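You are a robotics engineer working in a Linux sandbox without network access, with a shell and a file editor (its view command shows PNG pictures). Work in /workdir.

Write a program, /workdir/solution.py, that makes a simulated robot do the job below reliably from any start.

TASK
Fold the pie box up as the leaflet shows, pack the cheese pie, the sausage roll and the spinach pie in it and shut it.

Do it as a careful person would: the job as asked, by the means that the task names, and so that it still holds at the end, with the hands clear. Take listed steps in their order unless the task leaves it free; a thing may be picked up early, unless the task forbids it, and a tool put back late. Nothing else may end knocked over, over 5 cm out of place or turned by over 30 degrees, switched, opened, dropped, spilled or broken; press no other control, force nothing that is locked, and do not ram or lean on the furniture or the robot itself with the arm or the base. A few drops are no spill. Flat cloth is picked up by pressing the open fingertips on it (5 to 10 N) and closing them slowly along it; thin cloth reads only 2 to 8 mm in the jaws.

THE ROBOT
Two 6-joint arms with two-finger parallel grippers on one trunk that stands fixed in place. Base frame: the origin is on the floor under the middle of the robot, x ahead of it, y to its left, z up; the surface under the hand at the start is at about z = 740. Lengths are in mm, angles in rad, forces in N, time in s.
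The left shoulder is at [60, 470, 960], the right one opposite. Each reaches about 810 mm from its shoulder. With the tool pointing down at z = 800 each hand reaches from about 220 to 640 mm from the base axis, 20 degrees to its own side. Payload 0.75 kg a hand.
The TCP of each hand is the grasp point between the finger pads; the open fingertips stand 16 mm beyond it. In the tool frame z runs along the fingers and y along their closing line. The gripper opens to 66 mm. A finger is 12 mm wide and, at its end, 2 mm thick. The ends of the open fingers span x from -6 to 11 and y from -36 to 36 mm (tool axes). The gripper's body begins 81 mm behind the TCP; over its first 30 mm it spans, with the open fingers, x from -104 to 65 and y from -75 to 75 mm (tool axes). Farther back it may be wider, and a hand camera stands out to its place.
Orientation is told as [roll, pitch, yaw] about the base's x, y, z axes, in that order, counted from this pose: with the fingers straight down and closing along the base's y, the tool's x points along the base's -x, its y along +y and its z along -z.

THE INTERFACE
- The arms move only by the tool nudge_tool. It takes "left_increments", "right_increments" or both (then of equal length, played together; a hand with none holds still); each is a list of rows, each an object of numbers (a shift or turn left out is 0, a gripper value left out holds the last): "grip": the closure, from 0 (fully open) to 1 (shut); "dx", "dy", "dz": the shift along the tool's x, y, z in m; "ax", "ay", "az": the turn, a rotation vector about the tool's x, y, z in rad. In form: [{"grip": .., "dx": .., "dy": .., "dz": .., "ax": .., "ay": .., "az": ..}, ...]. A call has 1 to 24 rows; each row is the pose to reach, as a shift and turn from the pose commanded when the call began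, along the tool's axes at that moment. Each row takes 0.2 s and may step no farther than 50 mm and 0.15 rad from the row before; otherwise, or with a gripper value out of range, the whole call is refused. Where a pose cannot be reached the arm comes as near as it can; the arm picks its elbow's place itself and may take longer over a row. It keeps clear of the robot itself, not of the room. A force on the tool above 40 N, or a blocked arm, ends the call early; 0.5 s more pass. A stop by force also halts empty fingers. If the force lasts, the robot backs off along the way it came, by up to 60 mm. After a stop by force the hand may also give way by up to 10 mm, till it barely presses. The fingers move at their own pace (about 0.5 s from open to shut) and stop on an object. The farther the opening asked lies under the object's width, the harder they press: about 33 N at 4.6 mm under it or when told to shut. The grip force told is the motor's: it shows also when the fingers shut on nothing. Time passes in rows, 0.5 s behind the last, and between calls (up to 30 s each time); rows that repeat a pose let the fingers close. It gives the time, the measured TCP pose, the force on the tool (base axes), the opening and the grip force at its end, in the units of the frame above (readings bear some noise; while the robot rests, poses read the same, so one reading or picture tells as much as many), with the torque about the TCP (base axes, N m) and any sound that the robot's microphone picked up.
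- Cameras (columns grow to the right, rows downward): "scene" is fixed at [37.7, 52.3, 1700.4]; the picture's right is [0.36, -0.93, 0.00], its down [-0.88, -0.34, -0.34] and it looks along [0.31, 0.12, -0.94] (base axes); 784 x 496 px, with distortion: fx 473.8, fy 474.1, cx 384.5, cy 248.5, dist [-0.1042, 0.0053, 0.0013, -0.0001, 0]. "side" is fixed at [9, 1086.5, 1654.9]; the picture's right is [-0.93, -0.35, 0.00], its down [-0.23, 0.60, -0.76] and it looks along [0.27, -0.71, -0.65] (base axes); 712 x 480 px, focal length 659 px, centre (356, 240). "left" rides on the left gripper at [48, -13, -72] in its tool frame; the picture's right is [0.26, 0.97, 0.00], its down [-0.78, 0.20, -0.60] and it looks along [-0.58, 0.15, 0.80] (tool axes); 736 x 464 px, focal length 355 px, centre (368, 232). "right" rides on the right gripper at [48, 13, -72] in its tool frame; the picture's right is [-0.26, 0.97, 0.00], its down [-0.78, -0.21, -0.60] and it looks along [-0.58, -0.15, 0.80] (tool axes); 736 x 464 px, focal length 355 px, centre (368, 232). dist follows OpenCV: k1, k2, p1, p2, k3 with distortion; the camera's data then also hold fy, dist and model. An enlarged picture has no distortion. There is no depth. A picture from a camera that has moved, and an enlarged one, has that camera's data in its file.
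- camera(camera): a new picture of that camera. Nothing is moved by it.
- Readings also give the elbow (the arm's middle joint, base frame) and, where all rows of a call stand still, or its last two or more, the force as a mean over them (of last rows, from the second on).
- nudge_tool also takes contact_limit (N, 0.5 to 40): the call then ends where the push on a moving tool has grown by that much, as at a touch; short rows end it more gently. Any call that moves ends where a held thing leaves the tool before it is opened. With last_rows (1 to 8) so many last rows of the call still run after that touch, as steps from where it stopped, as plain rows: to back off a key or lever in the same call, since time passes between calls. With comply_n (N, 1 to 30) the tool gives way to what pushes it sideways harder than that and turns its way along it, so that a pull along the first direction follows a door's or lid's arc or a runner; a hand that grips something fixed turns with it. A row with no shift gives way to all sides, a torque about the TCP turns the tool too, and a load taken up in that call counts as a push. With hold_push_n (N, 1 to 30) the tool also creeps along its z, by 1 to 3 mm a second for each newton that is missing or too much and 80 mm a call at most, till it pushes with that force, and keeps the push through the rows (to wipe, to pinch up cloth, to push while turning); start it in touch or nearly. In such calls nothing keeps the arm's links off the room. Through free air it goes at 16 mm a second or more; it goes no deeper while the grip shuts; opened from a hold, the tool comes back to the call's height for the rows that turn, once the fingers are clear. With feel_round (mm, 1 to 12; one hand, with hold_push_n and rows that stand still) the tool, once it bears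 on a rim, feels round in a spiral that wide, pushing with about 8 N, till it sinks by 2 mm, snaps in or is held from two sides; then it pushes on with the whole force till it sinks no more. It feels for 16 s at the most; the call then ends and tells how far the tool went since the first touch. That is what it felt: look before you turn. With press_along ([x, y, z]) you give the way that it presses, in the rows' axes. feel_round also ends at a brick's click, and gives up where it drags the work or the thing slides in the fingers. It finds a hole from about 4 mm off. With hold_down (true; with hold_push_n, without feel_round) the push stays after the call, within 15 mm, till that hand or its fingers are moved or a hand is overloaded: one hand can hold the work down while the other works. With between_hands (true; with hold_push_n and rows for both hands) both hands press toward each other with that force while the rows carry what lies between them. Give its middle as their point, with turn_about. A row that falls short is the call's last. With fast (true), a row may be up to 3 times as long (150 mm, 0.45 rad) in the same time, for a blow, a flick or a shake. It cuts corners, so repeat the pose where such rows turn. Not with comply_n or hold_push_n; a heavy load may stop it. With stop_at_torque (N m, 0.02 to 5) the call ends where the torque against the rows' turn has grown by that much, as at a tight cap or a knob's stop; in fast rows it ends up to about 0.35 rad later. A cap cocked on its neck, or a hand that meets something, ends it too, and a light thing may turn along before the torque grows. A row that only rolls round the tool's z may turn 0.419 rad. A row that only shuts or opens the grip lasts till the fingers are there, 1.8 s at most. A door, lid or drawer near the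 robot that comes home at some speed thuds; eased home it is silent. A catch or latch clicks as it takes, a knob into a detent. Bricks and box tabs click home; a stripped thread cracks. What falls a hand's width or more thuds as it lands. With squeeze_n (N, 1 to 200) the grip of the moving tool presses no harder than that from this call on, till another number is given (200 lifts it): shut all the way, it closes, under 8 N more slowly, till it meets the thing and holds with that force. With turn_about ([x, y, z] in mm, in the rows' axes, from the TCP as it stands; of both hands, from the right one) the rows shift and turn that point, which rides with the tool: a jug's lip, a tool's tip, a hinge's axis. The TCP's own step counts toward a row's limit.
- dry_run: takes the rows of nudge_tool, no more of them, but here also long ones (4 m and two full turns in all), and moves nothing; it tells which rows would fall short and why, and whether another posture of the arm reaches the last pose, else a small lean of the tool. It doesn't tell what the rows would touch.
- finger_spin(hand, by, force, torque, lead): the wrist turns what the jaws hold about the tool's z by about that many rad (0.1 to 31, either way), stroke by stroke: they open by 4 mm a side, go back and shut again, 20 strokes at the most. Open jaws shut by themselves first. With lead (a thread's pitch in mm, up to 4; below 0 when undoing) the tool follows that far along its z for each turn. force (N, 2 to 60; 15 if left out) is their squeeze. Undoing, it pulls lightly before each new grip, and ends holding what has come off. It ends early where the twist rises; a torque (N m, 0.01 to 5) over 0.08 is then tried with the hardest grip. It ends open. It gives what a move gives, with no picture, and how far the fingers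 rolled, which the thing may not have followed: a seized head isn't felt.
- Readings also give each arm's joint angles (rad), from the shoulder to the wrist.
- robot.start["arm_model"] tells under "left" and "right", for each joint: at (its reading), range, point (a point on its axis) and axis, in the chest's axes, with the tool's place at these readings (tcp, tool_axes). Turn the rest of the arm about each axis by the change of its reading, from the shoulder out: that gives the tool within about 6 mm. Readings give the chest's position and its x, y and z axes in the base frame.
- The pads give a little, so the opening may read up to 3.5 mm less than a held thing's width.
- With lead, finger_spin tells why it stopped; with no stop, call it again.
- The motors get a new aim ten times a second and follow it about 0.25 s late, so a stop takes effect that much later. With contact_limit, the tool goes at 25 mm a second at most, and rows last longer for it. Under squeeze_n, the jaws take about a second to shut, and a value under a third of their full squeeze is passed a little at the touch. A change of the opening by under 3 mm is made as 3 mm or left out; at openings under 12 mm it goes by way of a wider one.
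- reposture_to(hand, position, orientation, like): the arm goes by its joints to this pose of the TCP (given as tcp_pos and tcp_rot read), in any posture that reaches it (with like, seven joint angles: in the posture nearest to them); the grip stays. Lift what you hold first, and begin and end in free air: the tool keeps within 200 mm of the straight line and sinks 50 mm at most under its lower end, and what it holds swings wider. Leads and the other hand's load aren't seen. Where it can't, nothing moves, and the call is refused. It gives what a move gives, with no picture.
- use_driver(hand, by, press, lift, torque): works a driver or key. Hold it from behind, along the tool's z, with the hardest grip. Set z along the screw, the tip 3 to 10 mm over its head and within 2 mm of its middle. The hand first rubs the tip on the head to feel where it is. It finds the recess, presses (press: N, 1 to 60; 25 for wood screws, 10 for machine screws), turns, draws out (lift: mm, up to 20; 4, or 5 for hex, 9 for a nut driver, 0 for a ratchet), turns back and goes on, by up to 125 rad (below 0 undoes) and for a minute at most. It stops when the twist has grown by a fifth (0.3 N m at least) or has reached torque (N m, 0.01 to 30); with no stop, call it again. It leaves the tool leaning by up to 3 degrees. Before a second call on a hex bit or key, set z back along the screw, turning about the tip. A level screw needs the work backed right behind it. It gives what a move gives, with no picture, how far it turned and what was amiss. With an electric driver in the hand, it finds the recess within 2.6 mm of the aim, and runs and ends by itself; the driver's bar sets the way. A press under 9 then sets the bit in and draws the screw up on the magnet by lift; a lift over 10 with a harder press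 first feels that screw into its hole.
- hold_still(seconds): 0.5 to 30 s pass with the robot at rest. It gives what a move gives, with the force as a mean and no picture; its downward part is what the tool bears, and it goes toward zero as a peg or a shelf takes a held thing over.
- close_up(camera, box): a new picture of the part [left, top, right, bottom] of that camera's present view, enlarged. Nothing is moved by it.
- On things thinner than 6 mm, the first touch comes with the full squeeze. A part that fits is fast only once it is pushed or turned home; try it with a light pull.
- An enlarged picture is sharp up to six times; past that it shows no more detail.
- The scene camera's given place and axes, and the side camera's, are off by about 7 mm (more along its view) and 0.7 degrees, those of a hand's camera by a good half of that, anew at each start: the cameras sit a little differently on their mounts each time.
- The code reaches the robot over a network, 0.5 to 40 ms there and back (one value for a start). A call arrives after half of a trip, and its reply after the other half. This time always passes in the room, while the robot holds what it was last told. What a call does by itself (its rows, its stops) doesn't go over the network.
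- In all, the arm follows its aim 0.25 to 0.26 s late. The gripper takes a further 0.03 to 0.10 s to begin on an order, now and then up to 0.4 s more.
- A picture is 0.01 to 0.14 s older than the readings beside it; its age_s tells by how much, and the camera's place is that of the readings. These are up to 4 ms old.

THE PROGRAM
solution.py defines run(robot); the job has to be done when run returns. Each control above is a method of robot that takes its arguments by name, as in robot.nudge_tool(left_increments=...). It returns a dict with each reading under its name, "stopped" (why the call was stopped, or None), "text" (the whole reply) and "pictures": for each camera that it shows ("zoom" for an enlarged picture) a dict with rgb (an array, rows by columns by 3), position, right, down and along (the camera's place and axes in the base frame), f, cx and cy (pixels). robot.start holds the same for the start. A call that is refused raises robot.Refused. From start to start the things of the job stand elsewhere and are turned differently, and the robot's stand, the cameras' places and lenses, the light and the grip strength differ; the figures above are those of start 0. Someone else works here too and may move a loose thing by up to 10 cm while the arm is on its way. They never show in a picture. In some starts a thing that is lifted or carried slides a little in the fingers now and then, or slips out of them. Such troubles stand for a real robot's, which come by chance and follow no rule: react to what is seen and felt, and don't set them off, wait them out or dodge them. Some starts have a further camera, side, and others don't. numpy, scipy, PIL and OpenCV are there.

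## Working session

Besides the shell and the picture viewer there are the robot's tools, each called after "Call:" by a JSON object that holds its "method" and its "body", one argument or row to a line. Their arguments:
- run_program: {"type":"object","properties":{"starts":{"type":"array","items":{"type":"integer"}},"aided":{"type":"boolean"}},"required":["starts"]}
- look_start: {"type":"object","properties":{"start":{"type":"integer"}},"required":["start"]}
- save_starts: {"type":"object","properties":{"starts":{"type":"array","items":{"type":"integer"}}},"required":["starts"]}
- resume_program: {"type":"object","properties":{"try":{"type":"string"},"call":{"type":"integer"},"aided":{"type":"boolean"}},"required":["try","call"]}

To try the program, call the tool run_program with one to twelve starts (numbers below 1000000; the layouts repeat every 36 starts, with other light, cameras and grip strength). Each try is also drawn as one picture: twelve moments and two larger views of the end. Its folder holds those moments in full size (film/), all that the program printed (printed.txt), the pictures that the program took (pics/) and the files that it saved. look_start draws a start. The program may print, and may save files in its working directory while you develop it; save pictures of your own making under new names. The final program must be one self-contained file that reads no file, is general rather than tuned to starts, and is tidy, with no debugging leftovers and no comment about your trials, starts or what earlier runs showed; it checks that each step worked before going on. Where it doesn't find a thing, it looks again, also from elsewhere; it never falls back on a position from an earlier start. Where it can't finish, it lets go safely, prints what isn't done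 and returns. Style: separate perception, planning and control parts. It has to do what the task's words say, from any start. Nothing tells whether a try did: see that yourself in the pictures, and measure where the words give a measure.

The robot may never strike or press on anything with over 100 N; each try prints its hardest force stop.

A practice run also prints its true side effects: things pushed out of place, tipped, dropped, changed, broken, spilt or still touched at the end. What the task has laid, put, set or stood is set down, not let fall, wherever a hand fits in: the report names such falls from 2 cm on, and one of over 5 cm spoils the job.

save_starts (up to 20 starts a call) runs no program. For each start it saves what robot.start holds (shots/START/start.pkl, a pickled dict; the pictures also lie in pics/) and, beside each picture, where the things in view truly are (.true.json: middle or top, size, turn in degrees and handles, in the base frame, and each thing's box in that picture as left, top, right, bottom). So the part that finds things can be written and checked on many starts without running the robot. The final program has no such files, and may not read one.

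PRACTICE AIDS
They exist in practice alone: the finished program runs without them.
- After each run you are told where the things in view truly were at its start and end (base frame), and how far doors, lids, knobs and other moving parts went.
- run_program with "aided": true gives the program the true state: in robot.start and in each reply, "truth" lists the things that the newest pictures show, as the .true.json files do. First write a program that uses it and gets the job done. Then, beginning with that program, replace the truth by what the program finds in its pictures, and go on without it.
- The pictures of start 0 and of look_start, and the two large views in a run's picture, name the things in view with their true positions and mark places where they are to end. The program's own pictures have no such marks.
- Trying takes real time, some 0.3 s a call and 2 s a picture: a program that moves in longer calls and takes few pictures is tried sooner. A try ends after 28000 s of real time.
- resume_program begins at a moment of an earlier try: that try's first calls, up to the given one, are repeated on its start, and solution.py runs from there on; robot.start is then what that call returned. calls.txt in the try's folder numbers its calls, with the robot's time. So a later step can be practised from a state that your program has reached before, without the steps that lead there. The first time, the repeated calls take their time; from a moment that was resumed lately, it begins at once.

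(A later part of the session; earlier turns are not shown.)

```bash
cd /workdir && cat dev/x0.py dev/x1.py
```

```text
# ---------------------------------------------------------------- dev helpers
import pickle, time
np.set_printoptions(precision=1, suppress=True, linewidth=200)
_LOG=open('log.txt','w')
def log(*a):
    _LOG.write(' '.join(str(x) for x in a)+'\n'); _LOG.flush()
SH={'front wall':'FW','back wall':'BW','left front ear':'LFE','right front ear':'RFE','left back ear':'LBE','right back ear':'RBE','left outer wall':'LO','right outer wall':'RO','left wall top':'LT','right wall top':'RT','left inner wall':'LI','right inner wall':'RI','lid':'LID','left lid wing':'LW','right lid wing':'RW','tuck flap':'TK'}
def tr(r):
    o=[]
    for t in r.get('truth',[]):
        n=t['name']
        if n=='pie box': o.insert(0,'box(%d,%d,%d)%s'%(*t['centre'][:2],t['yaw'],' TILT%d'%t['tilt'] if t['tilt'] else ''))
        elif n.startswith('pie box') and 'now' in t and abs(t['now'])>0.5: o.append('%s=%d'%(SH.get(n[8:],n[8:]),t['now']))
    return ' '.join(o[:1]+sorted(o[1:]))
_B=[None]
def truebox(m):
    t=[t for t in m.reply['truth'] if t['name']=='pie box']
    if t: _B[0]=on_table(*t[0]['centre'][:2],rad(t[0]['yaw']))
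    return _B[0]
def sh(m,h,tag='',off=(2,0,16)):
    B=truebox(m); p=m.pose(h); a=m.meant(h); snd=[l for l in m.reply['text'].split('\n') if any(k in l for k in('sound','click','reach','clear','heard'))]
    log('%s t%.0f %s tip%s lag%s F%s w%.0f'%(tag,m.reply['time_s'],h[0],B.inverse()(p(off)),B.R.T@(p.p-a.p),B.R.T@m.force(h),m.width(h)),tr(m.reply),(m.reply['stopped'] or '')[:60],*snd)
_CAM={}
def cam(m,c):
    if c not in _CAM: _CAM[c]=m.robot.start['pictures'].get(c) or m.robot.camera(camera=c)['pictures'][c]
    return _CAM[c]
def zoom(m,c,P,half):
    d=cam(m,c)
    R=np.array([d['right'],d['down'],d['along']]); q=R@(np.array(P)-d['position']); H,W=d['rgb'].shape[:2]
    x=d['f']*q[0]/q[2]+d['cx']; y=d['f']*q[1]/q[2]+d['cy']; h=min(d['f']*half/q[2],H/2-1,W/3-1)
    x=np.clip(x,1.5*h,W-1.5*h); y=np.clip(y,h,H-h)
    return m.robot.close_up(camera=c,box=[int(x-h*1.5),int(y-h),int(x+h*1.5),int(y+h)])
def shot(m,cam='side',at=(0,0,50),half=170): return zoom(m,cam,truebox(m)(at),half)
def tool(B,tip,lean,tilt,spin=0.0,off=(2,0,16)):
    """tool in box frame; lean = azimuth (deg) toward which the top leans"""
    l=vec(np.cos(rad(lean)),np.sin(rad(lean)),0); z=-l*np.sin(rad(tilt))-UP*np.cos(rad(tilt)); y=l*np.cos(rad(tilt))-UP*np.sin(rad(tilt))
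    R=np.stack([np.cross(y,z),y,z],1)@turn((0,0,rad(spin)))
    return B@Pose(np.array(tip,float)-R@np.array(off,float),R)
half=[(0,-111.5),(5.3,-112.9),(8.7,-116.2),(11,-122.7),(88.5,-122.7),(89.5,-120.8),(118,-119),(143,-105),(143,-64.7),(139,-60),(155.5,-59.4),(155.6,-56.3),(222.3,-53.3),(222.5,-43),(224,-41),(224,-21),(222.5,-19),(222.5,19),(224,21),(224,41),(222.5,43),(222.3,53.3),(155.6,56.3),(155.5,59.4),(139,60),(143,64.8),(143,105),(118,119),(89.5,121),(88,123),(83.5,123.3),(83.7,124.5),(91.7,125.8),(101.3,130),(111.7,137.6),(120,146.3),(128,156.3),(138.1,172),(138.1,212.4),(83.5,232),(83,236.8),(78.7,237),(78.7,273),(76.4,282.5),(71,289.2),(65,293.5),(56.5,295),(0,295)]
OUT=np.array(half+[(-u,v) for u,v in half[::-1]],float)
def _samp(O,step=4):
    P=[];N=[]
    for a,b in zip(O,np.roll(O,-1,0)):
        L=np.linalg.norm(b-a)
        if L<4: continue
        n=max(1,int(L/step)); t=(b-a)/L
        for k in range(n): P.append(a+(b-a)*(k+.5)/n); N.append([t[1],-t[0]])
    return np.array(P),np.array(N)
def pnp(d,Bx):
    P,N=_samp(OUT); NO=len(P); mc=map_coordinates
    for su in(1,-1):
        for sv in(1,-1):
            S=np.array([(84.6,18.7),(88.1,18.7),(88.1,43.2),(84.6,43.2)])*[su,sv]
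            p,n=_samp(S[::-1] if su*sv>0 else S,3); P=np.vstack([P,p]); N=np.vstack([N,n])
    im=cv2.GaussianBlur(d['rgb'].astype(np.float32),(0,0),0.8); s=im.sum(2)+3
    ch=(im[...,0]-im[...,2])/s; dark=cv2.dilate((s<0.55*np.percentile(s,75)).astype(np.uint8),np.ones((5,5),np.uint8)); dark=cv2.morphologyEx(dark,cv2.MORPH_OPEN,np.ones((13,13),np.uint8))
    R0=nearest_rotation(np.array([d['right'],d['down'],d['along']])); t0=np.array(d['position']); B=Bx.R
    X=Bx(np.c_[P,np.full(len(P),1.5)]); X2=X+np.c_[N,np.zeros(len(N))]@B.T; T=np.c_[-N[:,1],N[:,0],np.zeros(len(N))]@B.T
    def pr(x,X):
        q=(X-t0-x[:3])@(R0@turn(x[3:]/200).T).T; return q[:,:2]/np.maximum(q[:,2:],1)*d['f']+[d['cx'],d['cy']]-0.5
    x=np.zeros(6)
    for rng in(45,35,25,18,12,8,5,4,3,3):
        p=pr(x,X); t=pr(x,X+T)-p; t/=np.linalg.norm(t,axis=1)[:,None]+1e-9; n=np.c_[t[:,1],-t[:,0]]; n*=np.sign(((pr(x,X2)-p)*n).sum(1))[:,None]
        k=np.arange(-rng-2,rng+2.1,0.5); q=p[:,None]+k[None,:,None]*n[:,None]
        pro=mc(ch,[q[...,1],q[...,0]],order=1,cval=np.nan); dk=mc(dark,[q[...,1],q[...,0]],order=0,cval=1)
        g=pro[:,:-4]-pro[:,4:]; g[~np.isfinite(g)|(dk[:,:-4]+dk[:,4:]>0)]=0
        g=g*np.exp(-0.5*(k[2:-2]/rng)**2)
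        j=g.argmax(1); ok=(g.max(1)>0.02)&(j>0)&(j<g.shape[1]-1)&(dk[:,dk.shape[1]//2]==0)
        if rng>12: ok[NO:]=False
        jj=np.clip(j,1,g.shape[1]-2); i=np.arange(len(j)); a,b,c=g[i,jj-1],g[i,jj],g[i,jj+1]
        off=k[2:-2][jj]+0.25*(a-c)/np.minimum(a-2*b+c,-1e-9); tg=p+off[:,None]*n
        f=lambda x:np.r_[((pr(x,X[ok])-tg[ok])*n[ok]).sum(1),x/15*max(1,rng/6)*0.3]
        r=least_squares(f,x,loss='cauchy',f_scale=max(0.5,rng/6)); x=r.x
    C=np.linalg.inv(r.jac.T@r.jac)*0.25
    return Pose(t0,R0.T),Pose(t0+x[:3],turn(x[3:]/200)@R0.T),C,ok.sum(),np.median(np.abs(r.fun[:-6]))
def fit_arm(arm,obs):
    S=np.r_[rad([.4,.4,.4,2,2,2]),3,3,3,[.007]*3,2,2,2,[.007]*3]; piv=Pose(arm.shoulder)
    def put(x):
        x=x*S; arm.offsets=x[:6]; arm.mount=small_pose(x[6:12]); arm.stand=piv@small_pose(x[12:])@piv.inverse()
    def res(x):
        put(x); o=[x]
        for q,rel,true,C in obs:
            c=arm.pose(q)@rel@arm.mount; e=np.r_[true.p-c.p,200*turn_vector(true.R@c.R.T)]
            o.append(np.linalg.solve(np.linalg.cholesky(C+np.eye(6)*0.9**2),e))
        return np.concatenate(o)
    r=least_squares(res,np.zeros(18)); put(r.x); return r
def save_cal(m): return {h:(a.offsets.tolist(),[a.mount.p.tolist(),turn_vector(a.mount.R).tolist()],[a.stand.p.tolist(),turn_vector(a.stand.R).tolist()]) for h,a in m.arms.items()}
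def load_cal(m,c):
    for h,a in m.arms.items(): a.offsets=np.array(c[h][0]); a.mount=Pose(c[h][1][0],turn(c[h][1][1])); a.stand=Pose(c[h][2][0],turn(c[h][2][1]))
def parkq(m,h):
    a=m.arms[h]; return a.posture(Pose((330,a.side*430,1020),FINGERS_DOWN))
def park(m,*hs,grip=None): m.play({h:m.swing(h,parkq(m,h)) for h in hs},{h:grip for h in hs})
def calibrate(m):
    B=truebox(m); I=Pose()
    for h in HANDS:
        arm=m.arms[h]; obs=[]; C0=B((0,50,0)); az=deg(np.arctan2(*(arm.shoulder-C0)[1::-1]))
        for spin,dl,tilt in((-190,35,25),(-140,-40,35),(-90,0,5),(-60,45,35),(0,-30,20),(50,10,35)):
            best=None
            for back in range(0,300,20):
                T=tool(I,(0,0,0),az+dl,tilt,spin); al=T.R@unit((-0.35,0,0.93))
                c=C0+al/al[2]*230+unit((arm.shoulder-C0)*[1,1,0])*back
                T=Pose(c-T.R@vec(48,0,-72),T.R); q=arm.posture(T)
                if arm.ease(q)>0.1 and 250<T.p[0]<520: best=q; break
            if best is None: log('no pose',h,spin); continue
            m.play({h:m.swing(h,best)+[best]},{h:0}); d=m.robot.camera(camera=h)['pictures'][h]
            c0,c,C,n,med=pnp(d,B); log(h,spin,back,best,n,'%.2f'%med,'lag',m.pose(h).p-m.meant(h).p)
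            if n>50 and med<0.5: obs.append((arm.q.copy(),arm.nominal(arm.q).inverse()@c0,c,C))
        r=fit_arm(arm,obs); log(h,'off',deg(arm.offsets),'mount',arm.mount.p,'rms %.2f'%np.sqrt(np.mean(r.fun[18:]**2)))
        park(m,h)
    log('CAL=',save_cal(m))
TN={'front wall':'front','back wall':'back','lid':'lid','tuck flap':'tuck'}
for _s in('left','right'): TN.update({_s+' front ear':_s+' front ear',_s+' back ear':_s+' back ear',_s+' outer wall':_s+' outer',_s+' wall top':_s+' top',_s+' inner wall':_s+' inner',_s+' lid wing':_s+' wing'})
_A={}
def truestate(m):
    for t in m.reply.get('truth',[]):
        if t['name'][8:] in TN: _A[TN[t['name'][8:]]]=t['now']
    return Box(truebox(m),_A)
THINGS={'leaflet':frustum((660,760,-60,400,TABLE),(800,820,-60,400,TABLE+300),40)}
def space(m,h,box=None):
    o=OTHER[h]; return Space(m.arms[h],{**THINGS,**{'other '+n:s for n,s in arm_parts(m.arms[o],m.arms[o].q,m.width(o)).items()}},box or truestate(m))
def near(sp,q,width,lim=6,touch=('table',)):
    parts=Solids(arm_parts(sp.arm,q,width)); g=parts.gaps(sp.solids); o=[]
    for j,n in enumerate(sp.solids.names):
        if n in touch: g[[p.endswith('finger') for p in parts.names],j]=99
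        if g[:,j].min()<lim: o.append('%s/%s:%d'%(n.replace(' ','_'),parts.names[g[:,j].argmin()].replace('plus ','+').replace('minus ','-'),g[:,j].min()))
    return o
def sh(m,h,tag='',off=(2,0,16)):
    S=truestate(m); B=S.pose; p=m.pose(h); a=m.meant(h); snd=[l[:150] for l in m.reply['text'].split('\n') if any(k in l for k in('sound','click','reach','clear','heard'))]
    f=lambda v:'[%s]'%' '.join('%.0f'%x for x in v)
    log('%s t%.0f %s tip%s lag%s F%s'%(tag,m.reply['time_s'],h[0],f(B.inverse()(p(off))),f(B.R.T@(p.p-a.p)),f(B.R.T@m.force(h))),tr(m.reply),*near(space(m,h),m.arms[h].q,m.width(h)),(m.reply['stopped'] or '')[:70],*snd)
    if 'out of reach' in m.reply['text']: raise Trouble('reach')
def run(robot):
    m=Motion(robot); load_cal(m,CAL); robot.camera(camera='scene'); m.wait(0.5)
    try: go(m)
    except Trouble as e: log('TROUBLE',e)
def expect(m,pose=None,**ang): pass
I0=on_table(0,0,0)
def check(m,h,qs,width):
    sp=space(m,h,Box(I0))
    for q in qs:
        g=sp.nearest(q,width,('table',))
        if g[0]<2: raise Trouble('would hit %s at %s'%(g,m.arms[h].pose(q).p))
def goto(m,h,T,grip=None,over=False):
    a=m.arms[h]; q=a.posture(T,slack=0.25,over=over) if isinstance(T,Pose) else T
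    if q is None: raise Trouble('unreachable %s'%T.p)
    if q[4]*m.goal[h][4]<0: goto(m,h,a.gate(q[4]>0),grip); m.reposture(h,a.gate(q[4]<0)); log('flip',a.q,m.reply['time_s'])
    m.regain(h); w=m.width(h) if grip is None else max(m.width(h),66*(1-grip)); check(m,h,[q],w)
    r=space(m,h).route(m.goal[h],q,w)
    if r is None: raise Trouble('no route %s %s'%(space(m,h).nearest(q,w),space(m,h).nearest(m.goal[h],w)))
    return m.play({h:m.swing(h,*r)},{h:grip})
def home(m,h,grip=None): goto(m,h,m.arms[h].home,grip)
def mv(m,h,*P,step=30,rest=0,grip=None,tip=TIP,**k):
    qs=m.line(h,*P,step=step,rest=rest,tip=np.array(tip,float)); check(m,h,qs,m.width(h)); return m.play({h:qs},{h:grip},**k)
def press(m,h,F=10,rows=6,**k): return m.move(h,m.meant(h),rest=rows,hold_push_n=F,press=-UP,**k)
def lift(m,h,d,**k): return mv(m,h,m.meant(h)+np.array(d,float),**k)
def hold_at(m,h,at,lean,tilt,s,F=10,grip=1):
    B=truebox(m); f=lambda w=12: tool(B,(*at,w),lean,tilt,s)
    goto(m,h,f(30),grip); mv(m,h,f()); press(m,h,F,hold_down=True); sh(m,h,'hold')
def turn2(m,at,vias,F=5,tilt=30,spin=180,lean={'left':40,'right':-105}):
    B=truebox(m)
    def T(h,V,w): return tool(I0,V((*at[h],w))-vec(0,0,TABLE),lean[h],tilt,spin)
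    for h in HANDS: goto(m,h,T(h,B,30),1); mv(m,h,T(h,B,12))
    m.play({h:[m.goal[h]]*7 for h in HANDS},hold_push_n=F,press=-UP)
    for h in HANDS: sh(m,h,'down')
    for V in vias:
        n=int(max(B.gap(V)[0],B.gap(V)[1]*200)/12)+1; w={h:m.meant(h)((2,0,16))[2]-TABLE for h in HANDS}
        rows={h:m.postures(h,[T(h,B.toward(V,(i+1)/n),w[h]) for i in range(n)]) for h in HANDS}
        for h in HANDS: check(m,h,rows[h][-1:],0)
        m.play(rows,hold_push_n=F,press=-UP); B=V
        for h in HANDS: sh(m,h,'drag')
    expect(m,vias[-1]); m.play({h:m.line(h,m.meant(h)+vec(0,0,50)) for h in HANDS})
    for h in HANDS: sh(m,h,'off')
def flap(m,h,hinge,lean,tilt,s,of=(2,0,16)):
    """pose of a finger tip given in polar terms about a hinge"""
    B=truebox(m); o=vec(np.cos(rad(lean)),np.sin(rad(lean)),0); H=vec(*hinge,1)
    return lambda r,a,t=tilt,dz=0,az=lean: tool(B,H+o*r*np.cos(rad(a))+UP*(r*np.sin(rad(a))+dz),az,t,s,of)
def scoop(m,h,hinge,lean,tilt,L,s,over=6,gap=12,hs=(0,12,24,40,54),X=14,R=None):
    of=(2,34 if s==0 else -34,16); f=flap(m,h,hinge,lean,tilt,s,of); inw=-truebox(m).R@vec(np.cos(rad(lean)),np.sin(rad(lean)),0); R=R or L
    goto(m,h,f(L+gap,0,dz=30),0); mv(m,h,f(L+gap,0,dz=9)); press(m,h,2); sh(m,h,'s-down',of)
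    w0=m.meant(h)(of)[2]-TABLE-1
    mv(m,h,f(L-over,0,dz=w0),step=3,rest=1,hold_push_n=2,press=-UP,tip=of); sh(m,h,'slid',of)
    T=m.meant(h); arc=lambda c:(R-np.sqrt(R*R-max(c-4,0)**2)+X*(1-np.exp(-c/14))+0.08*c)*inw+c*UP
    for c0,c1 in zip(hs,hs[1:]):
        mv(m,h,*[T+arc(c) for c in np.linspace(c0,c1,4)[1:]],tip=of); sh(m,h,'arc%d'%c1,of)
    return f,of
def path(m,h,f,pts,of=(2,0,16),n=6,**k):
    for a,b in zip(pts,pts[1:]):
        mv(m,h,*[f(*(np.array(a)+(np.array(b)-np.array(a))*(i+1)/n)) for i in range(n)],tip=of,**k); sh(m,h,'at%s'%list(b),of)
def tipshot(m,h,of,half=40):
    s=1 if h=='left' else -1; R=nearest_rotation(np.array([[0.26*s,0.97,0],[-0.78,0.2*s,-0.6],[-0.58,0.15*s,0.8]])); q=R@(np.array(of)-vec(48,-13*s,-72)); x,y=355*q[:2]/q[2]+(368,232)
    m.robot.close_up(camera=h,box=[int(x-half*1.5),int(y-half),int(x+half*1.5),int(y+half)])
def ramp(a,b,n): return [a+(b-a)*(i+1)/n for i in range(n)]
def bear(m,h,F,tip=TIP,q=None,n=4,**k):
    a=m.arms[h]; return m.play({h:ramp(m.goal[h],a.loaded(a.q if q is None else q,F,np.array(tip,float)),n)},**k)
def unload(m,h,d=(0,0,25)):
    a=m.arms[h]; rows=ramp(m.goal[h],a.q.copy(),2); g=m.goal[h]; m.goal[h]=a.q.copy(); rows+=m.line(h,a.pose()+vec(*d),step=15); m.goal[h]=g; m.play({h:rows})
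def hold2(m,h,at,lean,tilt,s,F=20,side=0.25):
    B=truebox(m); f=lambda w: tool(B,(*at,w),lean,tilt,s)
    goto(m,h,f(30),1); mv(m,h,f(3),step=14); d=-UP-side*B.R@vec(np.cos(rad(lean)),np.sin(rad(lean)),0)
    bear(m,h,d*F*0.6,q=m.goal[h]); k=0.8
    for i in range(3):
        bear(m,h,d*F*k,n=2); sh(m,h,'hold%.2f'%k)
        if abs(m.force(h)[2]-F)<3: break
        k+=0.8*(F-m.force(h)[2])/F
def post(m,h,poses,tip=TIP):
    g=m.goal[h]; m.goal[h]=m.arms[h].q.copy()
    try: return m.postures(h,poses,np.array(tip,float))
    finally: m.goal[h]=g
def prime(m,h,name,at,tilt=8,s=0,N=13,down=9,top=52,verbose=0,stepa=4,co=0,sq=0):
    a=m.arms[h]; P=PANELS[name]; B=truebox(m); o=B.R@P.outward; L=(P.corners@P.outward).max()-P.hinge; lean=deg(np.arctan2(P.outward[1],P.outward[0]))
    of=vec(2,33 if s==0 else -33,16); E=P.outward*(P.hinge+L)+np.abs(P.axis)*at; f=lambda d,z:tool(B,E+P.outward*d+UP*z,lean,tilt,s,of)
    def rel(tag):
        S=truestate(m); p=S.frames()[name].inverse()(m.pose(h)((2,np.sign(of[1])*m.width(h)/2,16)))-E; F=S.frames()[name].R.T@m.force(h)
        log(tag,'t%.1f ang %.1f  r%.1f side%.1f n%.1f  F r%.0f side%.0f n%.0f'%(m.reply['time_s'],S.angles[name],p@P.outward,p@P.axis,p[2],F@P.outward,F@P.axis,F[2]),'w%.1f g%.0f tilt%.0f'%(m.width(h),m.reply[h+'_finger_force'],deg(np.arcsin(-m.pose(h).R[:,2]@o))),S.pose.p[:2],m.reply['stopped'] or '')
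    goto(m,h,f(10,25),0); mv(m,h,f(10,1),step=12,tip=of)
    bear(m,h,-UP*down*0.7,of,q=m.goal[h]); rel('down')
    T=m.pose(h); d=(T(of)-B(E))@o+3; qs=post(m,h,[T+o*-d*x for x in np.linspace(0,1,5)],of); F=-UP*down-o*down*0.8
    m.play({h:ramp(m.goal[h],a.loaded(qs[0],F,of),2)+[a.loaded(q,F,of) for q in qs[1:]]}); rel('slid')
    bear(m,h,-UP*down-o*(N+3),of); rel('edge')
    if sq: m.play({h:[m.goal[h]]},{h:1},squeeze_n=sq); rel('squeeze'); of=of*[1,m.width(h)/66,1]
    T=m.pose(h); ang=rad(np.r_[0,np.arange(stepa,top+1,stepa)]); e=lambda t:o*np.cos(t)+UP*np.sin(t)
    rows=[a.loaded(q,-e(t)*N,of) for q,t in zip(post(m,h,[Pose(T(of)+(e(t)-o)*L,turn(np.cross(o,UP)*t*co)@T.R)@Pose(-of) for t in ang],of),ang)]
    if verbose:
        m.play({h:ramp(m.goal[h],rows[0],3)}); rel('free')
        for i,r in enumerate(rows[1:]):
            m.play({h:[r]}); rel('arc')
            if i==3: m.wait(3); rel('wait')
    else: m.play({h:ramp(m.goal[h],rows[0],2)+rows[1:]}); rel('up')
    if sq: m.play({h:[m.goal[h]]},{h:0},squeeze_n=200)
    unload(m,h,e(rad(top))*25); rel('off')
def onpanel(S,name,p,z,y):
    z=unit(vec(*z)); y=unit(vec(*y)); return S.frames()[name]@Pose(p,np.stack([np.cross(y,z),y,z],1))
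def swingpanel(m,h,name,states,n=None,**k):
    """carry the pinched panel through box states"""
    g=states[0].frames()[name].inverse()@m.meant(h); P=[]
    for A,Bx in zip(states,states[1:]):
        c=int(max(abs(A.angles[x]-Bx.angles[x]) for x in PANELS)/5)+1
        for i in range(1,c+1): P.append(Box(A.pose.toward(Bx.pose,i/c),{x:A.angles[x]+(Bx.angles[x]-A.angles[x])*i/c for x in PANELS}).frames()[name]@g)
    return mv(m,h,*P,**k)

def eargrasp(sv,beta,at=(-119,87)):
    z=vec(np.cos(rad(beta)),-sv*np.sin(rad(beta)),0); y=vec(0,0,-sv); R=np.stack([np.cross(y,z),y,z],1); return Pose(vec(at[0],sv*at[1],1)-R@TIP,R)
def interp(rows,step=5):
    o=[]
    for a,b in zip(rows,rows[1:]):
        a=np.array(a,float); b=np.array(b,float); n=int(np.abs(b-a).max()/step)+1; o+=[a+(b-a)*(i+1)/n for i in range(n)]
    return o
def rollwall(m,wall,beta=27,top=145,dwell=10,end=None):
    h='left'; sv=1 if wall=='back' else -1; ear='left %s ear'%wall; S=truestate(m); B=S.pose; G=eargrasp(sv,beta)
    T=lambda w,al,dz=2,B=B: Box(B,{wall:w,ear:al}).frames()[ear]@G+vec(0,0,dz)
    of=vec(2,sv*22,16); R=T(0,45).R; low=lambda u,z: Pose(B((u,sv*(87+(-119-u)*0.4),z))-R@of,R)
    goto(m,h,low(-165,30),1/3,over=True); sh(m,h,'pre',of); log(m.arms[h].q)
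    mv(m,h,low(-160,7),low(-122,7),step=12,tip=of); sh(m,h,'under',of)
    mv(m,h,T(2,42),step=8,grip=1); mv(m,h,T(2,42),grip=1); sh(m,h,'shut'); shot(m,at=(-100,sv*80,30),half=120)
    sched=[(2,42),(20,36),(45,25),(70,12),(90,0),(110,-8),(130,-16),(top,-20)]
    for i,j in((0,2),(2,4),(4,6),(6,7)):
        mv(m,h,*[T(*x) for x in interp(sched[i:j+1],6)]); sh(m,h,'roll%d'%sched[j][0])
    m.wait(dwell); sh(m,h,'dwell'); shot(m,at=(-50,0,50),half=200)
    mv(m,h,*[T(*x) for x in interp([sched[-1],(110,-8),(85,0)],6)]); sh(m,h,'back'); expect(m,**{wall:85,ear:0})
    if end:
        n=int(max(B.gap(end)[0],B.gap(end)[1]*200)/15)+1; mv(m,h,*[T(85,0,B=B.toward(end,(i+1)/n)) for i in range(n)]); expect(m,end); sh(m,h,'drag')
    mv(m,h,m.meant(h),grip=0.6); mv(m,h,m.meant(h)@Pose((0,0,-45))); sh(m,h,'free')
def wallgrasp(s,beta=30,u=45,r=42):
    z=vec(s*np.sin(rad(beta)),np.cos(rad(beta)),0); y=vec(0,0,-s); R=np.stack([np.cross(y,z),y,z],1); return Pose(vec(-s*u,-58.5-r,1)-R@TIP,R)
def holdwall(m,side,**k):
    s=SIDES[side]; h=OTHER[side]; S=truestate(m); G=wallgrasp(s,**k); T=S.frames()['front']@G
    goto(m,h,T@Pose((0,0,-45)),0.4); mv(m,h,T,step=15); mv(m,h,T,grip=1); sh(m,h,'pinch')
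    H=lambda B,w=90:Box(B,{'front':w}).frames()['front']@G
    mv(m,h,H(S.pose)); sh(m,h,'upright'); return H
def ftool(B,s,u,v,z,az,tilt,hd=-90,of=TIP):
    if s<0: az,hd=180-az,180-hd
    return tool(B,(s*u,v,z),az,tilt,az-90-hd,of)
def run_path(m,h,f,pts,tag='',step=8,of=TIP,**k):
    for a,b in zip(pts,pts[1:]):
        mv(m,h,*[f(*x) for x in interp([a,b],step)],tip=of,**k); sh(m,h,tag+str(list(b)).replace(' ',''),of)
def carry(m,h,H,B1):
    B=truebox(m); n=int(max(B.gap(B1)[0],B.gap(B1)[1]*200)/15)+1; mv(m,h,*[H(B.toward(B1,(i+1)/n))+vec(0,0,2) for i in range(n)],H(B1)); expect(m,B1); sh(m,h,'carry')
def ears(m,side,dwell=10):
    s=SIDES[side]; h=side; B=truebox(m); f=lambda *x:ftool(B,s,*x)
    P=[(175,90,50,0,52),(130,90,16,0,52),(128,28,16,0,50),(95,12,16,-5,36),(62,20,16,-40,30),(49,35,16,-52,30)]
    goto(m,h,f(*P[0]),1); run_path(m,h,f,P,'be',step=12)
    m.wait(dwell); sh(m,h,'dwell'); shot(m,'scene',(s*70,30,30),110)
    Q=[P[-1],(45,10,30,-45,27),(60,-15,85,-10,27)]
    run_path(m,h,f,Q,step=15); expect(m,**{side+' back ear':85})
    P=[Q[-1],(122,-85,85,15,22),(120,-85,35,15,22),(120,-40,35,15,22),(92,-20,35,10,20),(62,-22,35,10,20),(52,-33,35,15,20)]
    run_path(m,h,f,P,'fe',step=15)
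    m.wait(dwell); sh(m,h,'dwell'); shot(m,'scene',(s*70,-30,30),110)
    run_path(m,h,f,[P[-1],(48,-22,50,15,20),(60,-20,100,0,25)],step=15); expect(m,**{side+' front ear':85})
```

View /workdir/start0/pics/000_side.png

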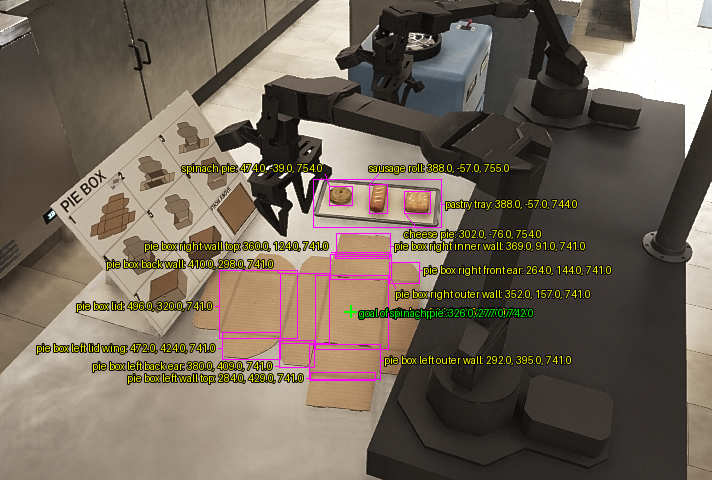

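View /workdir/pics/leaflet.png

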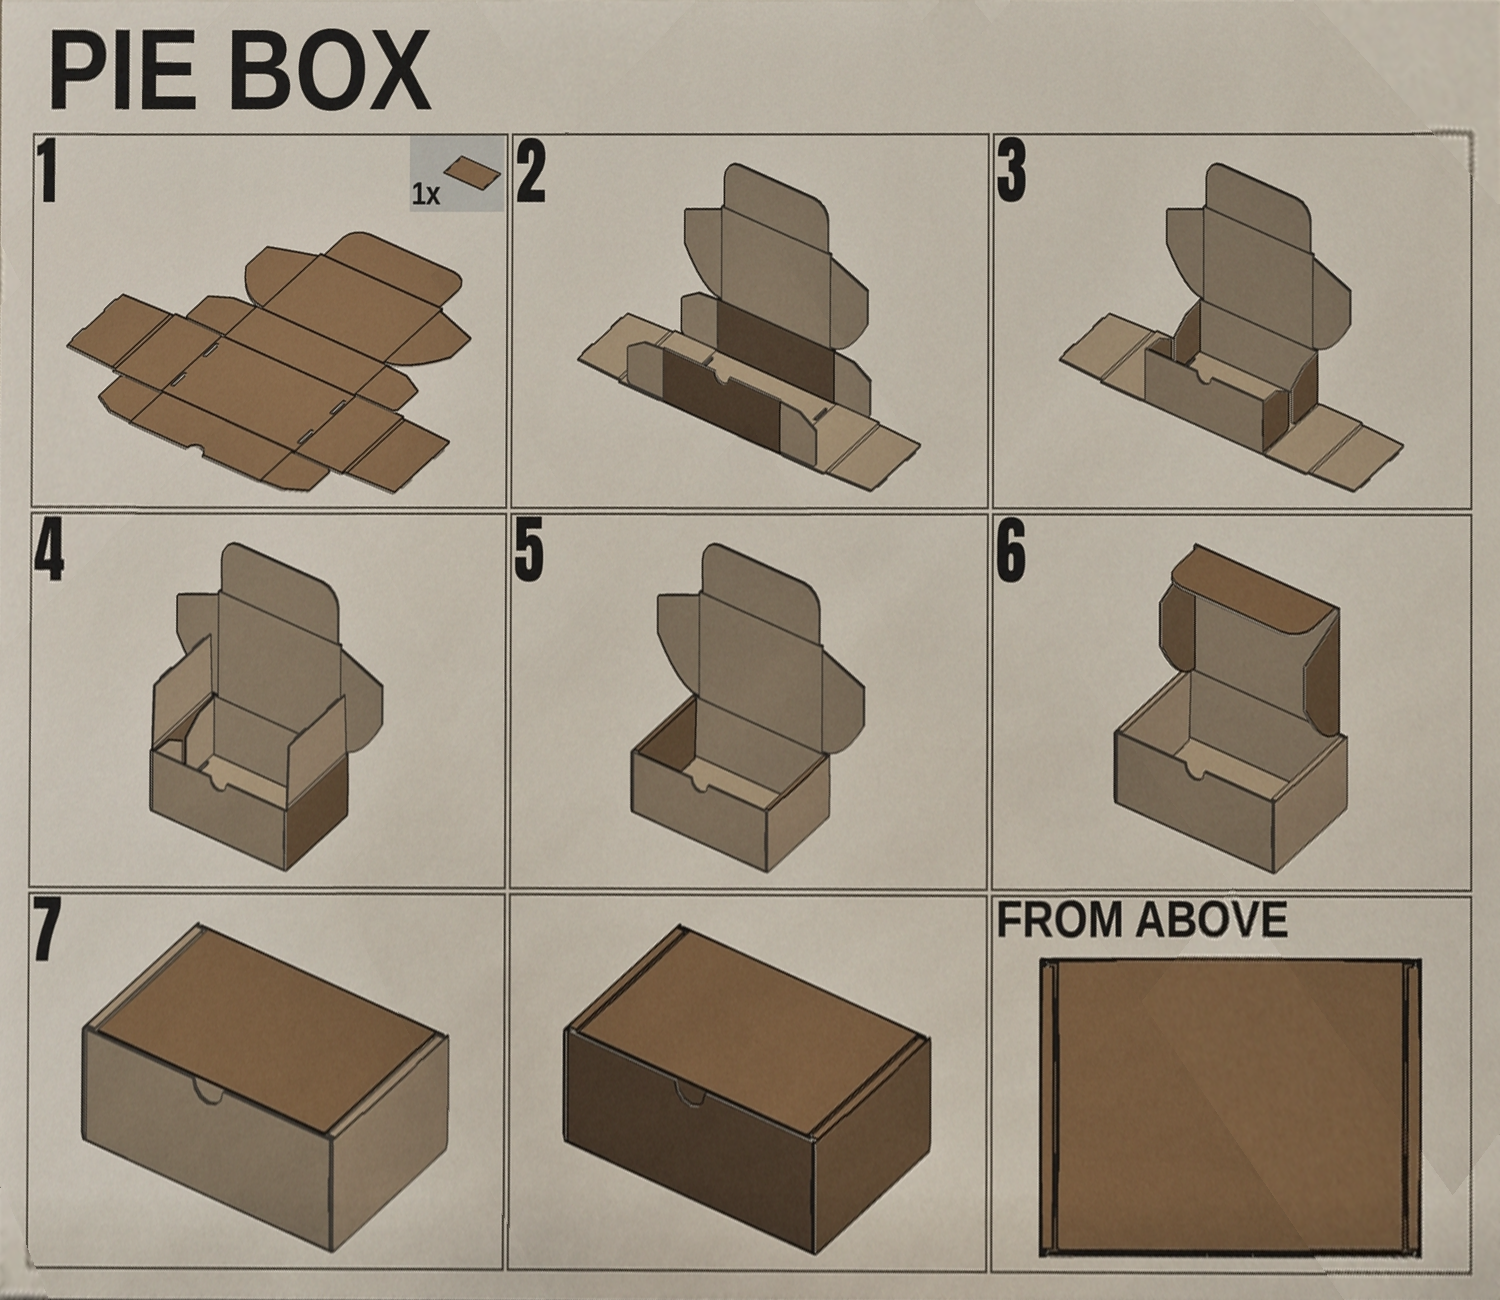

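```bash
cd /workdir && cat dev/e11.py dev/e12.py dev/e13.py dev/fake.py dev/off.py mk lg dev/cal_s1.py; cat runs/041_start1/log.txt | tail -40; cat runs/042_start1/log.txt
```

```text
def go(m):
    home(m,'right'); expect(m,left_back_ear=22)
    rollwall(m,'back',end=on_table(420,200,rad(-108)))
    goto(m,'left',tool(truebox(m),(-155,-85,60),180,7,0),0); m.robot.camera(camera='scene')
    hold2(m,'right',(115,-88),0,32,180,F=22)
    prime(m,'left','left front ear',-85,N=9,down=9,co=0.35,stepa=5,top=60,tilt=7); expect(m,left_front_ear=22)
    unload(m,'right',(0,-20,50)); home(m,'right')
    rollwall(m,'front',end=on_table(350,200,rad(-105)))
    home(m,'left'); m.robot.camera(camera='scene'); m.wait(1); sh(m,'left'); shot(m,at=(0,0,80),half=220)
def go(m):
    H=holdwall(m,'right'); expect(m,front=90); carry(m,'left',H,on_table(360,175,rad(-95))); ears(m,'right')
    goto(m,'right',ftool(truebox(m),1,260,-10,110,0,35)); m.robot.camera(camera='scene'); m.wait(3); sh(m,'right')
def go(m):
    rng=np.random.default_rng(1); D=[]
    for h in HANDS: m.play({h:m.swing(h,m.arms[h].home)})
    for h in HANDS:
        a=m.arms[h]; n=0
        while n<16:
            T=tool(I0,(rng.uniform(260,480),a.side*rng.uniform(-260,450),rng.uniform(70,200)),rng.uniform(-180,180),rng.uniform(0,50),rng.uniform(-180,180)); q=a.posture(T)
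            if q is None or abs(q[5])>2.7 or space(m,h,Box(I0)).gap(q,66)<45: continue
            try: goto(m,h,q)
            except Trouble: continue
            n+=1
            for sg in(vec(1,1,1,1,1,1),vec(-1,-1,-1,-1,-1,-1),vec(1,-1,1,-1,1,-1))[:2+(n%4==0)]:
                m.play({h:[q-sg*0.03,q-sg*0.03,q-sg*0.01,q,q]}); D.append((h,q,q+SAG+FRICTION*m.way[h],sg,a.q.copy(),m.force(h),a.chain(q)[2],a.nominal(q).p))
        home(m,h)
    pickle.dump(D,open('lag.pkl','wb'))
# kinematic stand-in for the robot: python3 dev/fake.py [x y yaw key=angle ...]
import sys
exec(open('dev/off.py').read())
class Fake:
    class Refused(Exception): pass
    def __init__(s,st,box):
        s.st=st; s.A={h:Arm(h,st) for h in HANDS}; s.q={h:s.A[h].home.copy() for h in HANDS}; s.w={h:66 for h in HANDS}; s.t=0; s.F={h:np.zeros(3) for h in HANDS}; s.box=box
        [setattr(a,'comfort',lambda q,a=a:a.limits.T) for a in s.A.values()]; s.cmd={h:s.A[h].nominal(s.q[h]+SAG) for h in HANDS}; s.start={**st,**s.rep()}; s.start['pictures']=st['pictures']
    def rep(s,text=''):
        r={'time_s':s.t,'stopped':None,'text':text,'pictures':{k:s.st['pictures']['scene'] for k in('scene','side','zoom','left','right')}}
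        for h in HANDS: r.update({h+'_joint angles':np.insert(s.q[h],2,0).tolist(),h+'_tcp_pos':s.A[h].nominal(s.q[h]).p,h+'_width':s.w[h],h+'_contact_force':s.F[h],h+'_finger_force':0})
        r['truth']=[{'name':'pie box','centre':s.box.pose.p,'yaw':deg(s.box.yaw),'tilt':0}]+[{'name':'pie box '+k,'now':s.box.angles[v]} for k,v in TN.items()]
        return r
    def to(s,h,P):
        q=s.A[h].solve(P,s.q[h]+SAG,slack=.02)
        if q is None: return h+' hand out of reach'
        q=q-SAG; s.cmd[h]=P
        A=s.A[h]; tip=min((vec(2,y*s.w[h]/2,16) for y in(-1,1)),key=lambda t:A.nominal(q)(t)[2]); p=A.nominal(q)(tip); s.F[h]=np.zeros(3)
        if p[2]<TABLE+1:
            an=A.nominal(s.q[h])(tip); an[2]=TABLE+1; C=np.stack([A.nominal(A.loaded(q,e,tip))(tip)-p for e in np.eye(3)],1)
            for _ in range(60):
                F=np.linalg.solve(C,an-p)
                if norm(F[:2])<=1.3*F[2]: break
                an[:2]-=0.7*unit(F[:2])
            q=A.loaded(q,F,tip); s.F[h]=F
        s.q[h]=q; return ''
    def nudge_tool(s,hold_push_n=None,**k):
        t=''
        for h in HANDS:
            c=s.cmd[h]
            for r in k.get(h+'_increments',[]):
                t+=s.to(h,c@Pose([1000*r[x] for x in('dx','dy','dz')],turn([r[x] for x in('ax','ay','az')]))); s.w[h]=66*(1-r['grip']) if 'grip' in r else s.w[h]
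            if hold_push_n and h+'_increments' in k:
                P=s.A[h].nominal(s.q[h]); z=min(P((2,y*s.w[h]/2,16))[2] for y in(-1,1))
                if z<TABLE+22: s.to(h,s.cmd[h]+vec(0,0,TABLE+2-z))
        s.t+=0.5+0.2*len(k.get('left_increments') or k['right_increments']); return s.rep(t)
    def reposture_to(s,hand,position,orientation,like=None): s.t+=.7; s.q[hand]=np.array(like)[JOINTS]; return s.rep(s.to(hand,Pose(position,Rotation.from_euler('xyz',orientation).as_matrix()@FINGERS_DOWN)))
    def hold_still(s,seconds): s.t+=seconds; return s.rep()
    def camera(s,**k): return s.rep()
    close_up=camera
a=sys.argv[1:] or ['371','172','-96']
F=Fake(ST,Box(on_table(float(a[0]),float(a[1]),rad(float(a[2]))),{x.split('=')[0].replace('_',' '):float(x.split('=')[1]) for x in a[3:]}))
load_cal=lambda m,c:None
def expect(m,pose=None,**ang): F.box=Box(pose or F.box.pose,{**F.box.angles,**{k.replace('_',' '):v for k,v in ang.items()}}); m.reply['truth']=F.rep()['truth']
_out=[]
log=lambda *a:_out.append(' '.join(str(x) for x in a))
run(F); print('\n'.join(l[:200] for l in _out[-int(os.environ.get('N',3)):]))
import os,pickle; os.chdir('/tmp'); exec(open('/workdir/solution.py').read()); os.chdir('/workdir')
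ST=pickle.load(open('shots/1/start.pkl','rb')); A={h:Arm(h,ST) for h in HANDS}
#!/bin/bash
cat src/a_geo.py src/b_box.py src/c_arm.py src/d_space.py src/e_motion.py dev/x0.py "$@" > solution.py; python3 -m py_compile solution.py
#!/bin/bash
d=$(ls -d runs/[0-9]* | tail -1); echo $d; cut -c1-${W:-230} $d/log.txt | tail -${1:-60}
python3 dev/mont.py $((10#${d:5:3})) ${2:-3} ${3:-520} 0.75 ${4:-0:} | cut -c1-10 >/dev/null
CAL= {'left': ([-0.0008984188244494128, -0.0029275674672042933, -0.0011671275703899983, 0.01661738120640069, -0.007228556201544283, -0.047137289218642076], [[-1.9053296605190666, 1.7479490195496998, 4.608005308170264], [-0.0020783669621252565, -0.004839055036766173, -0.0005308036087832593]], [[0.5500506517597401, -0.4808461856404733, -2.2771030097990206], [3.2681545478253255e-06, -0.0013210633015103635, 0.0009030844382473484]]), 'right': ([0.0028097466041002365, -0.009289756692966946, 0.005222824371300727, -0.004584527820834081, -0.035471026648310706, 0.03725728403974149], [[-1.648268549484579, -2.2823016158221874, 6.261026284145316], [0.0036797144833874526, 0.0028347583954564256, 0.004653324798507259]], [[-9.310118017577274, -0.10196196365774313, -0.12437579198558524], [0.002002768066824969, 0.0014832992651233738, 0.0028249905918838313]])}
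flip [ 0.1 -0.3  2.  -1.2 -0.3  0.6] 113.4
pre t119 l tip[-166 105 27] lag[-1 -0 -3] F[-0 -6 2] box(372,173,-95) LBE=18 
[ 0.1  1.   1.1 -2.5 -1.6  2.8]
under t121 l tip[-132 92 5] lag[-10 4 -2] F[-2 6 -1] box(372,173,-95) LBE=18 left_back_ear/+finger:3 
shut t122 l tip[-116 91 26] lag[5 1 2] F[2 7 3] box(370,162,-94) LBE=38 left_back_ear/+finger:-1 
roll45 t125 l tip[-122 72 33] lag[4 0 1] F[1 5 2] box(369,164,-95) BW=42 LBE=22 left_back_ear/+finger:0 
roll90 t127 l tip[-124 56 33] lag[-0 2 2] F[0 -3 5] box(370,171,-98) BW=89 LBE=2 left_back_ear/+finger:0 
roll130 t129 l tip[-123 45 31] lag[-1 3 1] F[-3 2 1] box(370,171,-98) BW=129 LBE=-13 left_back_ear/-finger:0 
roll145 t130 l tip[-123 40 30] lag[-1 3 2] F[-2 2 3] box(371,170,-97) BW=143 LBE=-17 LID=0 RBE=-2 left_back_ear/-finger:0 
dwell t141 l tip[-122 42 29] lag[-0 2 2] F[0 2 -0] box(369,170,-97) BW=143 LBE=-17 LID=1 RBE=-11 left_back_ear/-finger:0 
back t144 l tip[-126 58 32] lag[-0 2 1] F[1 -4 3] box(368,171,-99) TILT3 BW=86 LBE=4 LFE=1 LID=1 LO=2 LT=1 RBE=-1 left_back_ear/-finger:0 
drag t145 l tip[-126 60 32] lag[1 -1 1] F[3 -5 6] box(412,198,-111) TILT3 BW=85 LBE=4 LFE=1 LID=1 LO=2 LT=1 RBE=-1 left_back_ear/-finger:0 
free t148 l tip[-170 60 49] lag[-3 -1 -3] F[2 -6 3] box(412,198,-111) BW=82 LBE=3 LFE=1 LID=1 LT=1 
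flip [ 0.1 -0.3  2.  -1.2  0.3  0.6] 153.7
hold0.80 t165 r tip[118 -88 5] lag[-18 1 32] F[3 0 20] box(415,203,-111) LBE=3 LFE=1 LT=1 RBE=-1 
down t168.3 ang 1.3  r8.9 side-0.4 n-1.0  F r1 side0 n7 w65.9 g0 tilt7 [415. 203.] 
slid t170.1 ang 1.3  r8.8 side-0.4 n-1.0  F r15 side-1 n13 w65.9 g1 tilt7 [415. 203.] 
edge t171.4 ang 1.3  r8.7 side-0.3 n-1.0  F r13 side0 n16 w65.9 g1 tilt7 [415. 203.] 
up t174.7 ang 57.4  r-1.9 side-1.7 n-1.1  F r3 side-3 n-1 w65.9 g0 tilt-13 [415. 203.] 
off t176.0 ang 25.7  r9.5 side-0.8 n39.2  F r-1 side0 n-2 w65.9 g0 tilt-13 [415. 204.] 
flip [ 0.1 -0.3  2.  -1.2 -0.3  0.6] 186.6
pre t191 l tip[-168 -104 34] lag[-3 1 3] F[-1 2 0] box(414,203,-111) BW=82 LBE=3 LFE=25 LID=1 LT=1 
[-0.3  0.4  2.4 -1.9 -0.9 -1.5]
under t192 l tip[-125 -86 9] lag[-2 2 2] F[-1 2 0] box(414,203,-111) BW=82 LBE=3 LFE=25 LID=1 LT=1 left_front_ear/-finger:3 
shut t194 l tip[-111 -87 26] lag[-1 3 2] F[2 -3 3] box(418,202,-111) BW=80 LBE=2 LFE=41 LT=0 left_front_ear/-finger:-1 
roll45 t197 l tip[-119 -67 34] lag[-1 3 2] F[2 -3 2] box(418,202,-109) BW=80 FW=42 LBE=2 LFE=26 LT=0 left_front_ear/-finger:-1 
roll90 t199 l tip[-122 -56 33] lag[0 2 1] F[1 -3 4] box(420,201,-108) BW=80 FW=88 LBE=2 LFE=2 LT=0 left_front_ear/-finger:0 
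roll130 t201 l tip[-121 -46 31] lag[-2 1 0] F[1 -5 3] box(416,201,-110) BW=79 FW=129 LBE=2 LFE=-15 LT=0 left_front_ear/-finger:0 
roll145 t202 l tip[-120 -40 29] lag[-2 2 1] F[1 -5 5] box(417,201,-110) BW=79 FW=143 LBE=2 LFE=-19 LT=0 RFE=-3 left_front_ear/+finger:0 
dwell t213 l tip[-121 -41 28] lag[-0 3 1] F[0 -2 3] box(420,199,-109) BW=79 FW=143 LBE=2 LFE=-18 LT=0 RFE=-7 left_front_ear/+finger:0 
back t216 l tip[-122 -59 30] lag[0 0 -2] F[-2 4 -2] box(418,201,-108) TILT1 BW=79 FW=84 LBE=2 LFE=2 LO=1 LT=0 RFE=-1 left_front_ear/-finger:0 
drag t217 l tip[-122 -62 31] lag[-1 2 -0] F[-1 3 -3] box(348,196,-107) TILT1 BW=79 FW=84 LBE=2 LFE=-1 LO=0 LT=0 RFE=-1 left_front_ear/-finger:0 
free t220 l tip[-163 -65 50] lag[-2 3 -2] F[1 -2 -3] box(348,196,-107) BW=79 FW=84 LBE=2 LFE=-1 LT=0 RFE=-1 
flip [ 0.1 -0.3  2.  -1.2  0.3  0.6] 224.6
 t229 l tip[-233 -90 277] lag[1 1 4] F[-1 0 -0] box(348,196,-107) BW=79 FW=84 LBE=2 LFE=-1 LT=0 
pinch t236 l tip[-47 -63 43] lag[-1 0 0] F[-2 -3 3] box(348,196,-107) BW=79 FW=84 LBE=2 LFE=-1 LT=0 RFE=-1 front/-finger:0 left_front_ear/+finger:5 
upright t237 l tip[-47 -59 44] lag[1 1 1] F[-0 -4 0] box(349,193,-107) TILT1 BW=78 FW=88 LBE=2 LFE=-1 LT=0 RFE=-1 front/+finger:0 
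carry t238 l tip[-47 -59 44] lag[-1 3 1] F[1 1 0] box(363,173,-95) TILT1 BW=77 FW=88 LBE=2 LFE=-1 LT=0 RFE=-1 front/+finger:0 
be[130,90,16,0,52] t247 r tip[134 90 14] lag[2 2 -2] F[6 -4 3] box(363,174,-94) BW=77 FW=89 LBE=2 LFE=-1 LT=0 RBE=-1 right_back_ear/-finger:4 right_wing/rail:1 
be[128,28,16,0,50] t249 r tip[136 64 6] lag[13 22 -10] F[-2 7 -3] box(356,171,-98) TILT1 FW=91 LBE=2 LFE=-1 LO=0 LT=0 RBE=11 RFE=-1 RW=1 right_back_ear/-finger:-2 right_wing/rail:0 
be[95,12,16,-5,36] t250 r tip[123 26 14] lag[20 28 -2] F[8 -3 2] box(369,181,-90) TILT2 FW=89 LBE=2 LFE=-1 LO=1 LT=1 RBE=50 RFE=-1 RO=-2 RW=49 right_back_ear/-finger:0 right_wing/rail:0 
be[62,20,16,-40,30] t252 r tip[68 16 11] lag[2 -2 -5] F[8 -3 2] box(364,176,-94) TILT1 BW=84 FW=89 LFE=-1 LO=1 LT=1 RBE=124 RFE=-1 RO=-1 RW=53 right_back_ear/-finger:1 right_wing/camera:-12 
be[49,35,16,-52,30] t253 r tip[56 30 10] lag[2 -2 -6] F[10 -5 2] box(364,176,-93) TILT1 BW=72 FW=89 LFE=-1 LO=1 LT=1 RBE=145 RFE=-1 RO=-1 RW=65 right_back_ear/-finger:0 right_wing/camera:-1 
dwell t263 r tip[55 31 10] lag[1 -2 -6] F[7 -1 2] box(363,176,-93) TILT1 BW=71 FW=89 LFE=-1 LID=0 LO=1 LT=1 RBE=147 RFE=-1 RO=-1 RW=67 right_back_ear/-finger:0 right_wing/camera:0 
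[45,10,30,-45,27] t264 r tip[52 6 13] lag[5 -6 -17] F[-11 3 -3] box(361,175,-95) BW=70 FW=89 LFE=-1 LT=1 RBE=99 RFE=-1 RO=0 RW=53 right_back_ear/+finger:3 
[60,-15,85,-10,27] t266 r tip[66 -15 70] lag[4 -2 -15] F[-8 4 -0] box(361,175,-95) BW=70 FW=89 LFE=-1 LT=1 RBE=87 RFE=-1 RO=0 RW=53 
fe[122,-85,85,15,22] t267 r tip[126 -85 77] lag[2 -2 -8] F[-6 3 -3] box(361,175,-95) BW=70 FW=89 LBE=2 LFE=-1 LT=1 RBE=87 RFE=-1 RO=0 
fe[120,-85,35,15,22] t268 r tip[122 -84 34] lag[1 -1 -1] F[-0 0 1] box(361,175,-95) BW=70 FW=89 LBE=2 LFE=-1 LT=1 RBE=87 RFE=-1 RO=0 
fe[120,-40,35,15,22] t270 r tip[124 -48 31] lag[2 -4 -3] F[6 -4 2] box(363,176,-93) BW=70 FW=89 LBE=2 LFE=-1 LT=1 RBE=87 RFE=41 right_front_ear/-finger:2 
fe[92,-20,35,10,20] t271 r tip[99 -22 31] lag[5 -1 -4] F[7 -4 1] box(362,176,-94) BW=70 FW=89 LFE=-1 LT=1 RBE=87 RFE=82 RW=53 right_front_ear/-finger:0 
fe[62,-22,35,10,20] t272 r tip[67 -21 30] lag[3 1 -5] F[10 -4 2] box(362,175,-94) BW=70 FW=89 LFE=-1 LT=1 RBE=87 RFE=133 RW=53 right_front_ear/-finger:-1 
fe[52,-33,35,15,20] t273 r tip[57 -32 30] lag[3 -1 -5] F[10 -4 2] box(361,175,-95) BW=70 FW=89 LBE=2 LFE=-1 LT=1 RBE=87 RFE=155 right_front_ear/-finger:0 
dwell t283 r tip[55 -32 30] lag[2 -2 -5] F[6 -2 1] box(360,174,-95) BW=70 FW=89 LBE=2 LFE=-1 LT=1 RBE=87 RFE=156 right_front_ear/-finger:0 
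[48,-22,50,15,20] t284 r tip[53 -17 38] lag[4 2 -11] F[4 -2 -1] box(360,174,-95) BW=70 FW=89 LBE=2 LFE=-1 LT=1 RBE=87 RFE=135 RW=53 right_front_ear/-finger:-1 right_wing/camera:0 
[60,-20,100,0,25] t286 r tip[64 -19 87] lag[3 -2 -13] F[-9 5 -1] box(360,174,-95) BW=70 FW=89 LFE=-1 LT=1 RBE=87 RFE=93 RW=53 
 t291 r tip[262 -8 104] lag[2 2 -6] F[-4 2 -2] box(360,174,-95) BW=70 FW=89 LBE=2 LFE=-1 LT=1 RFE=93 
```

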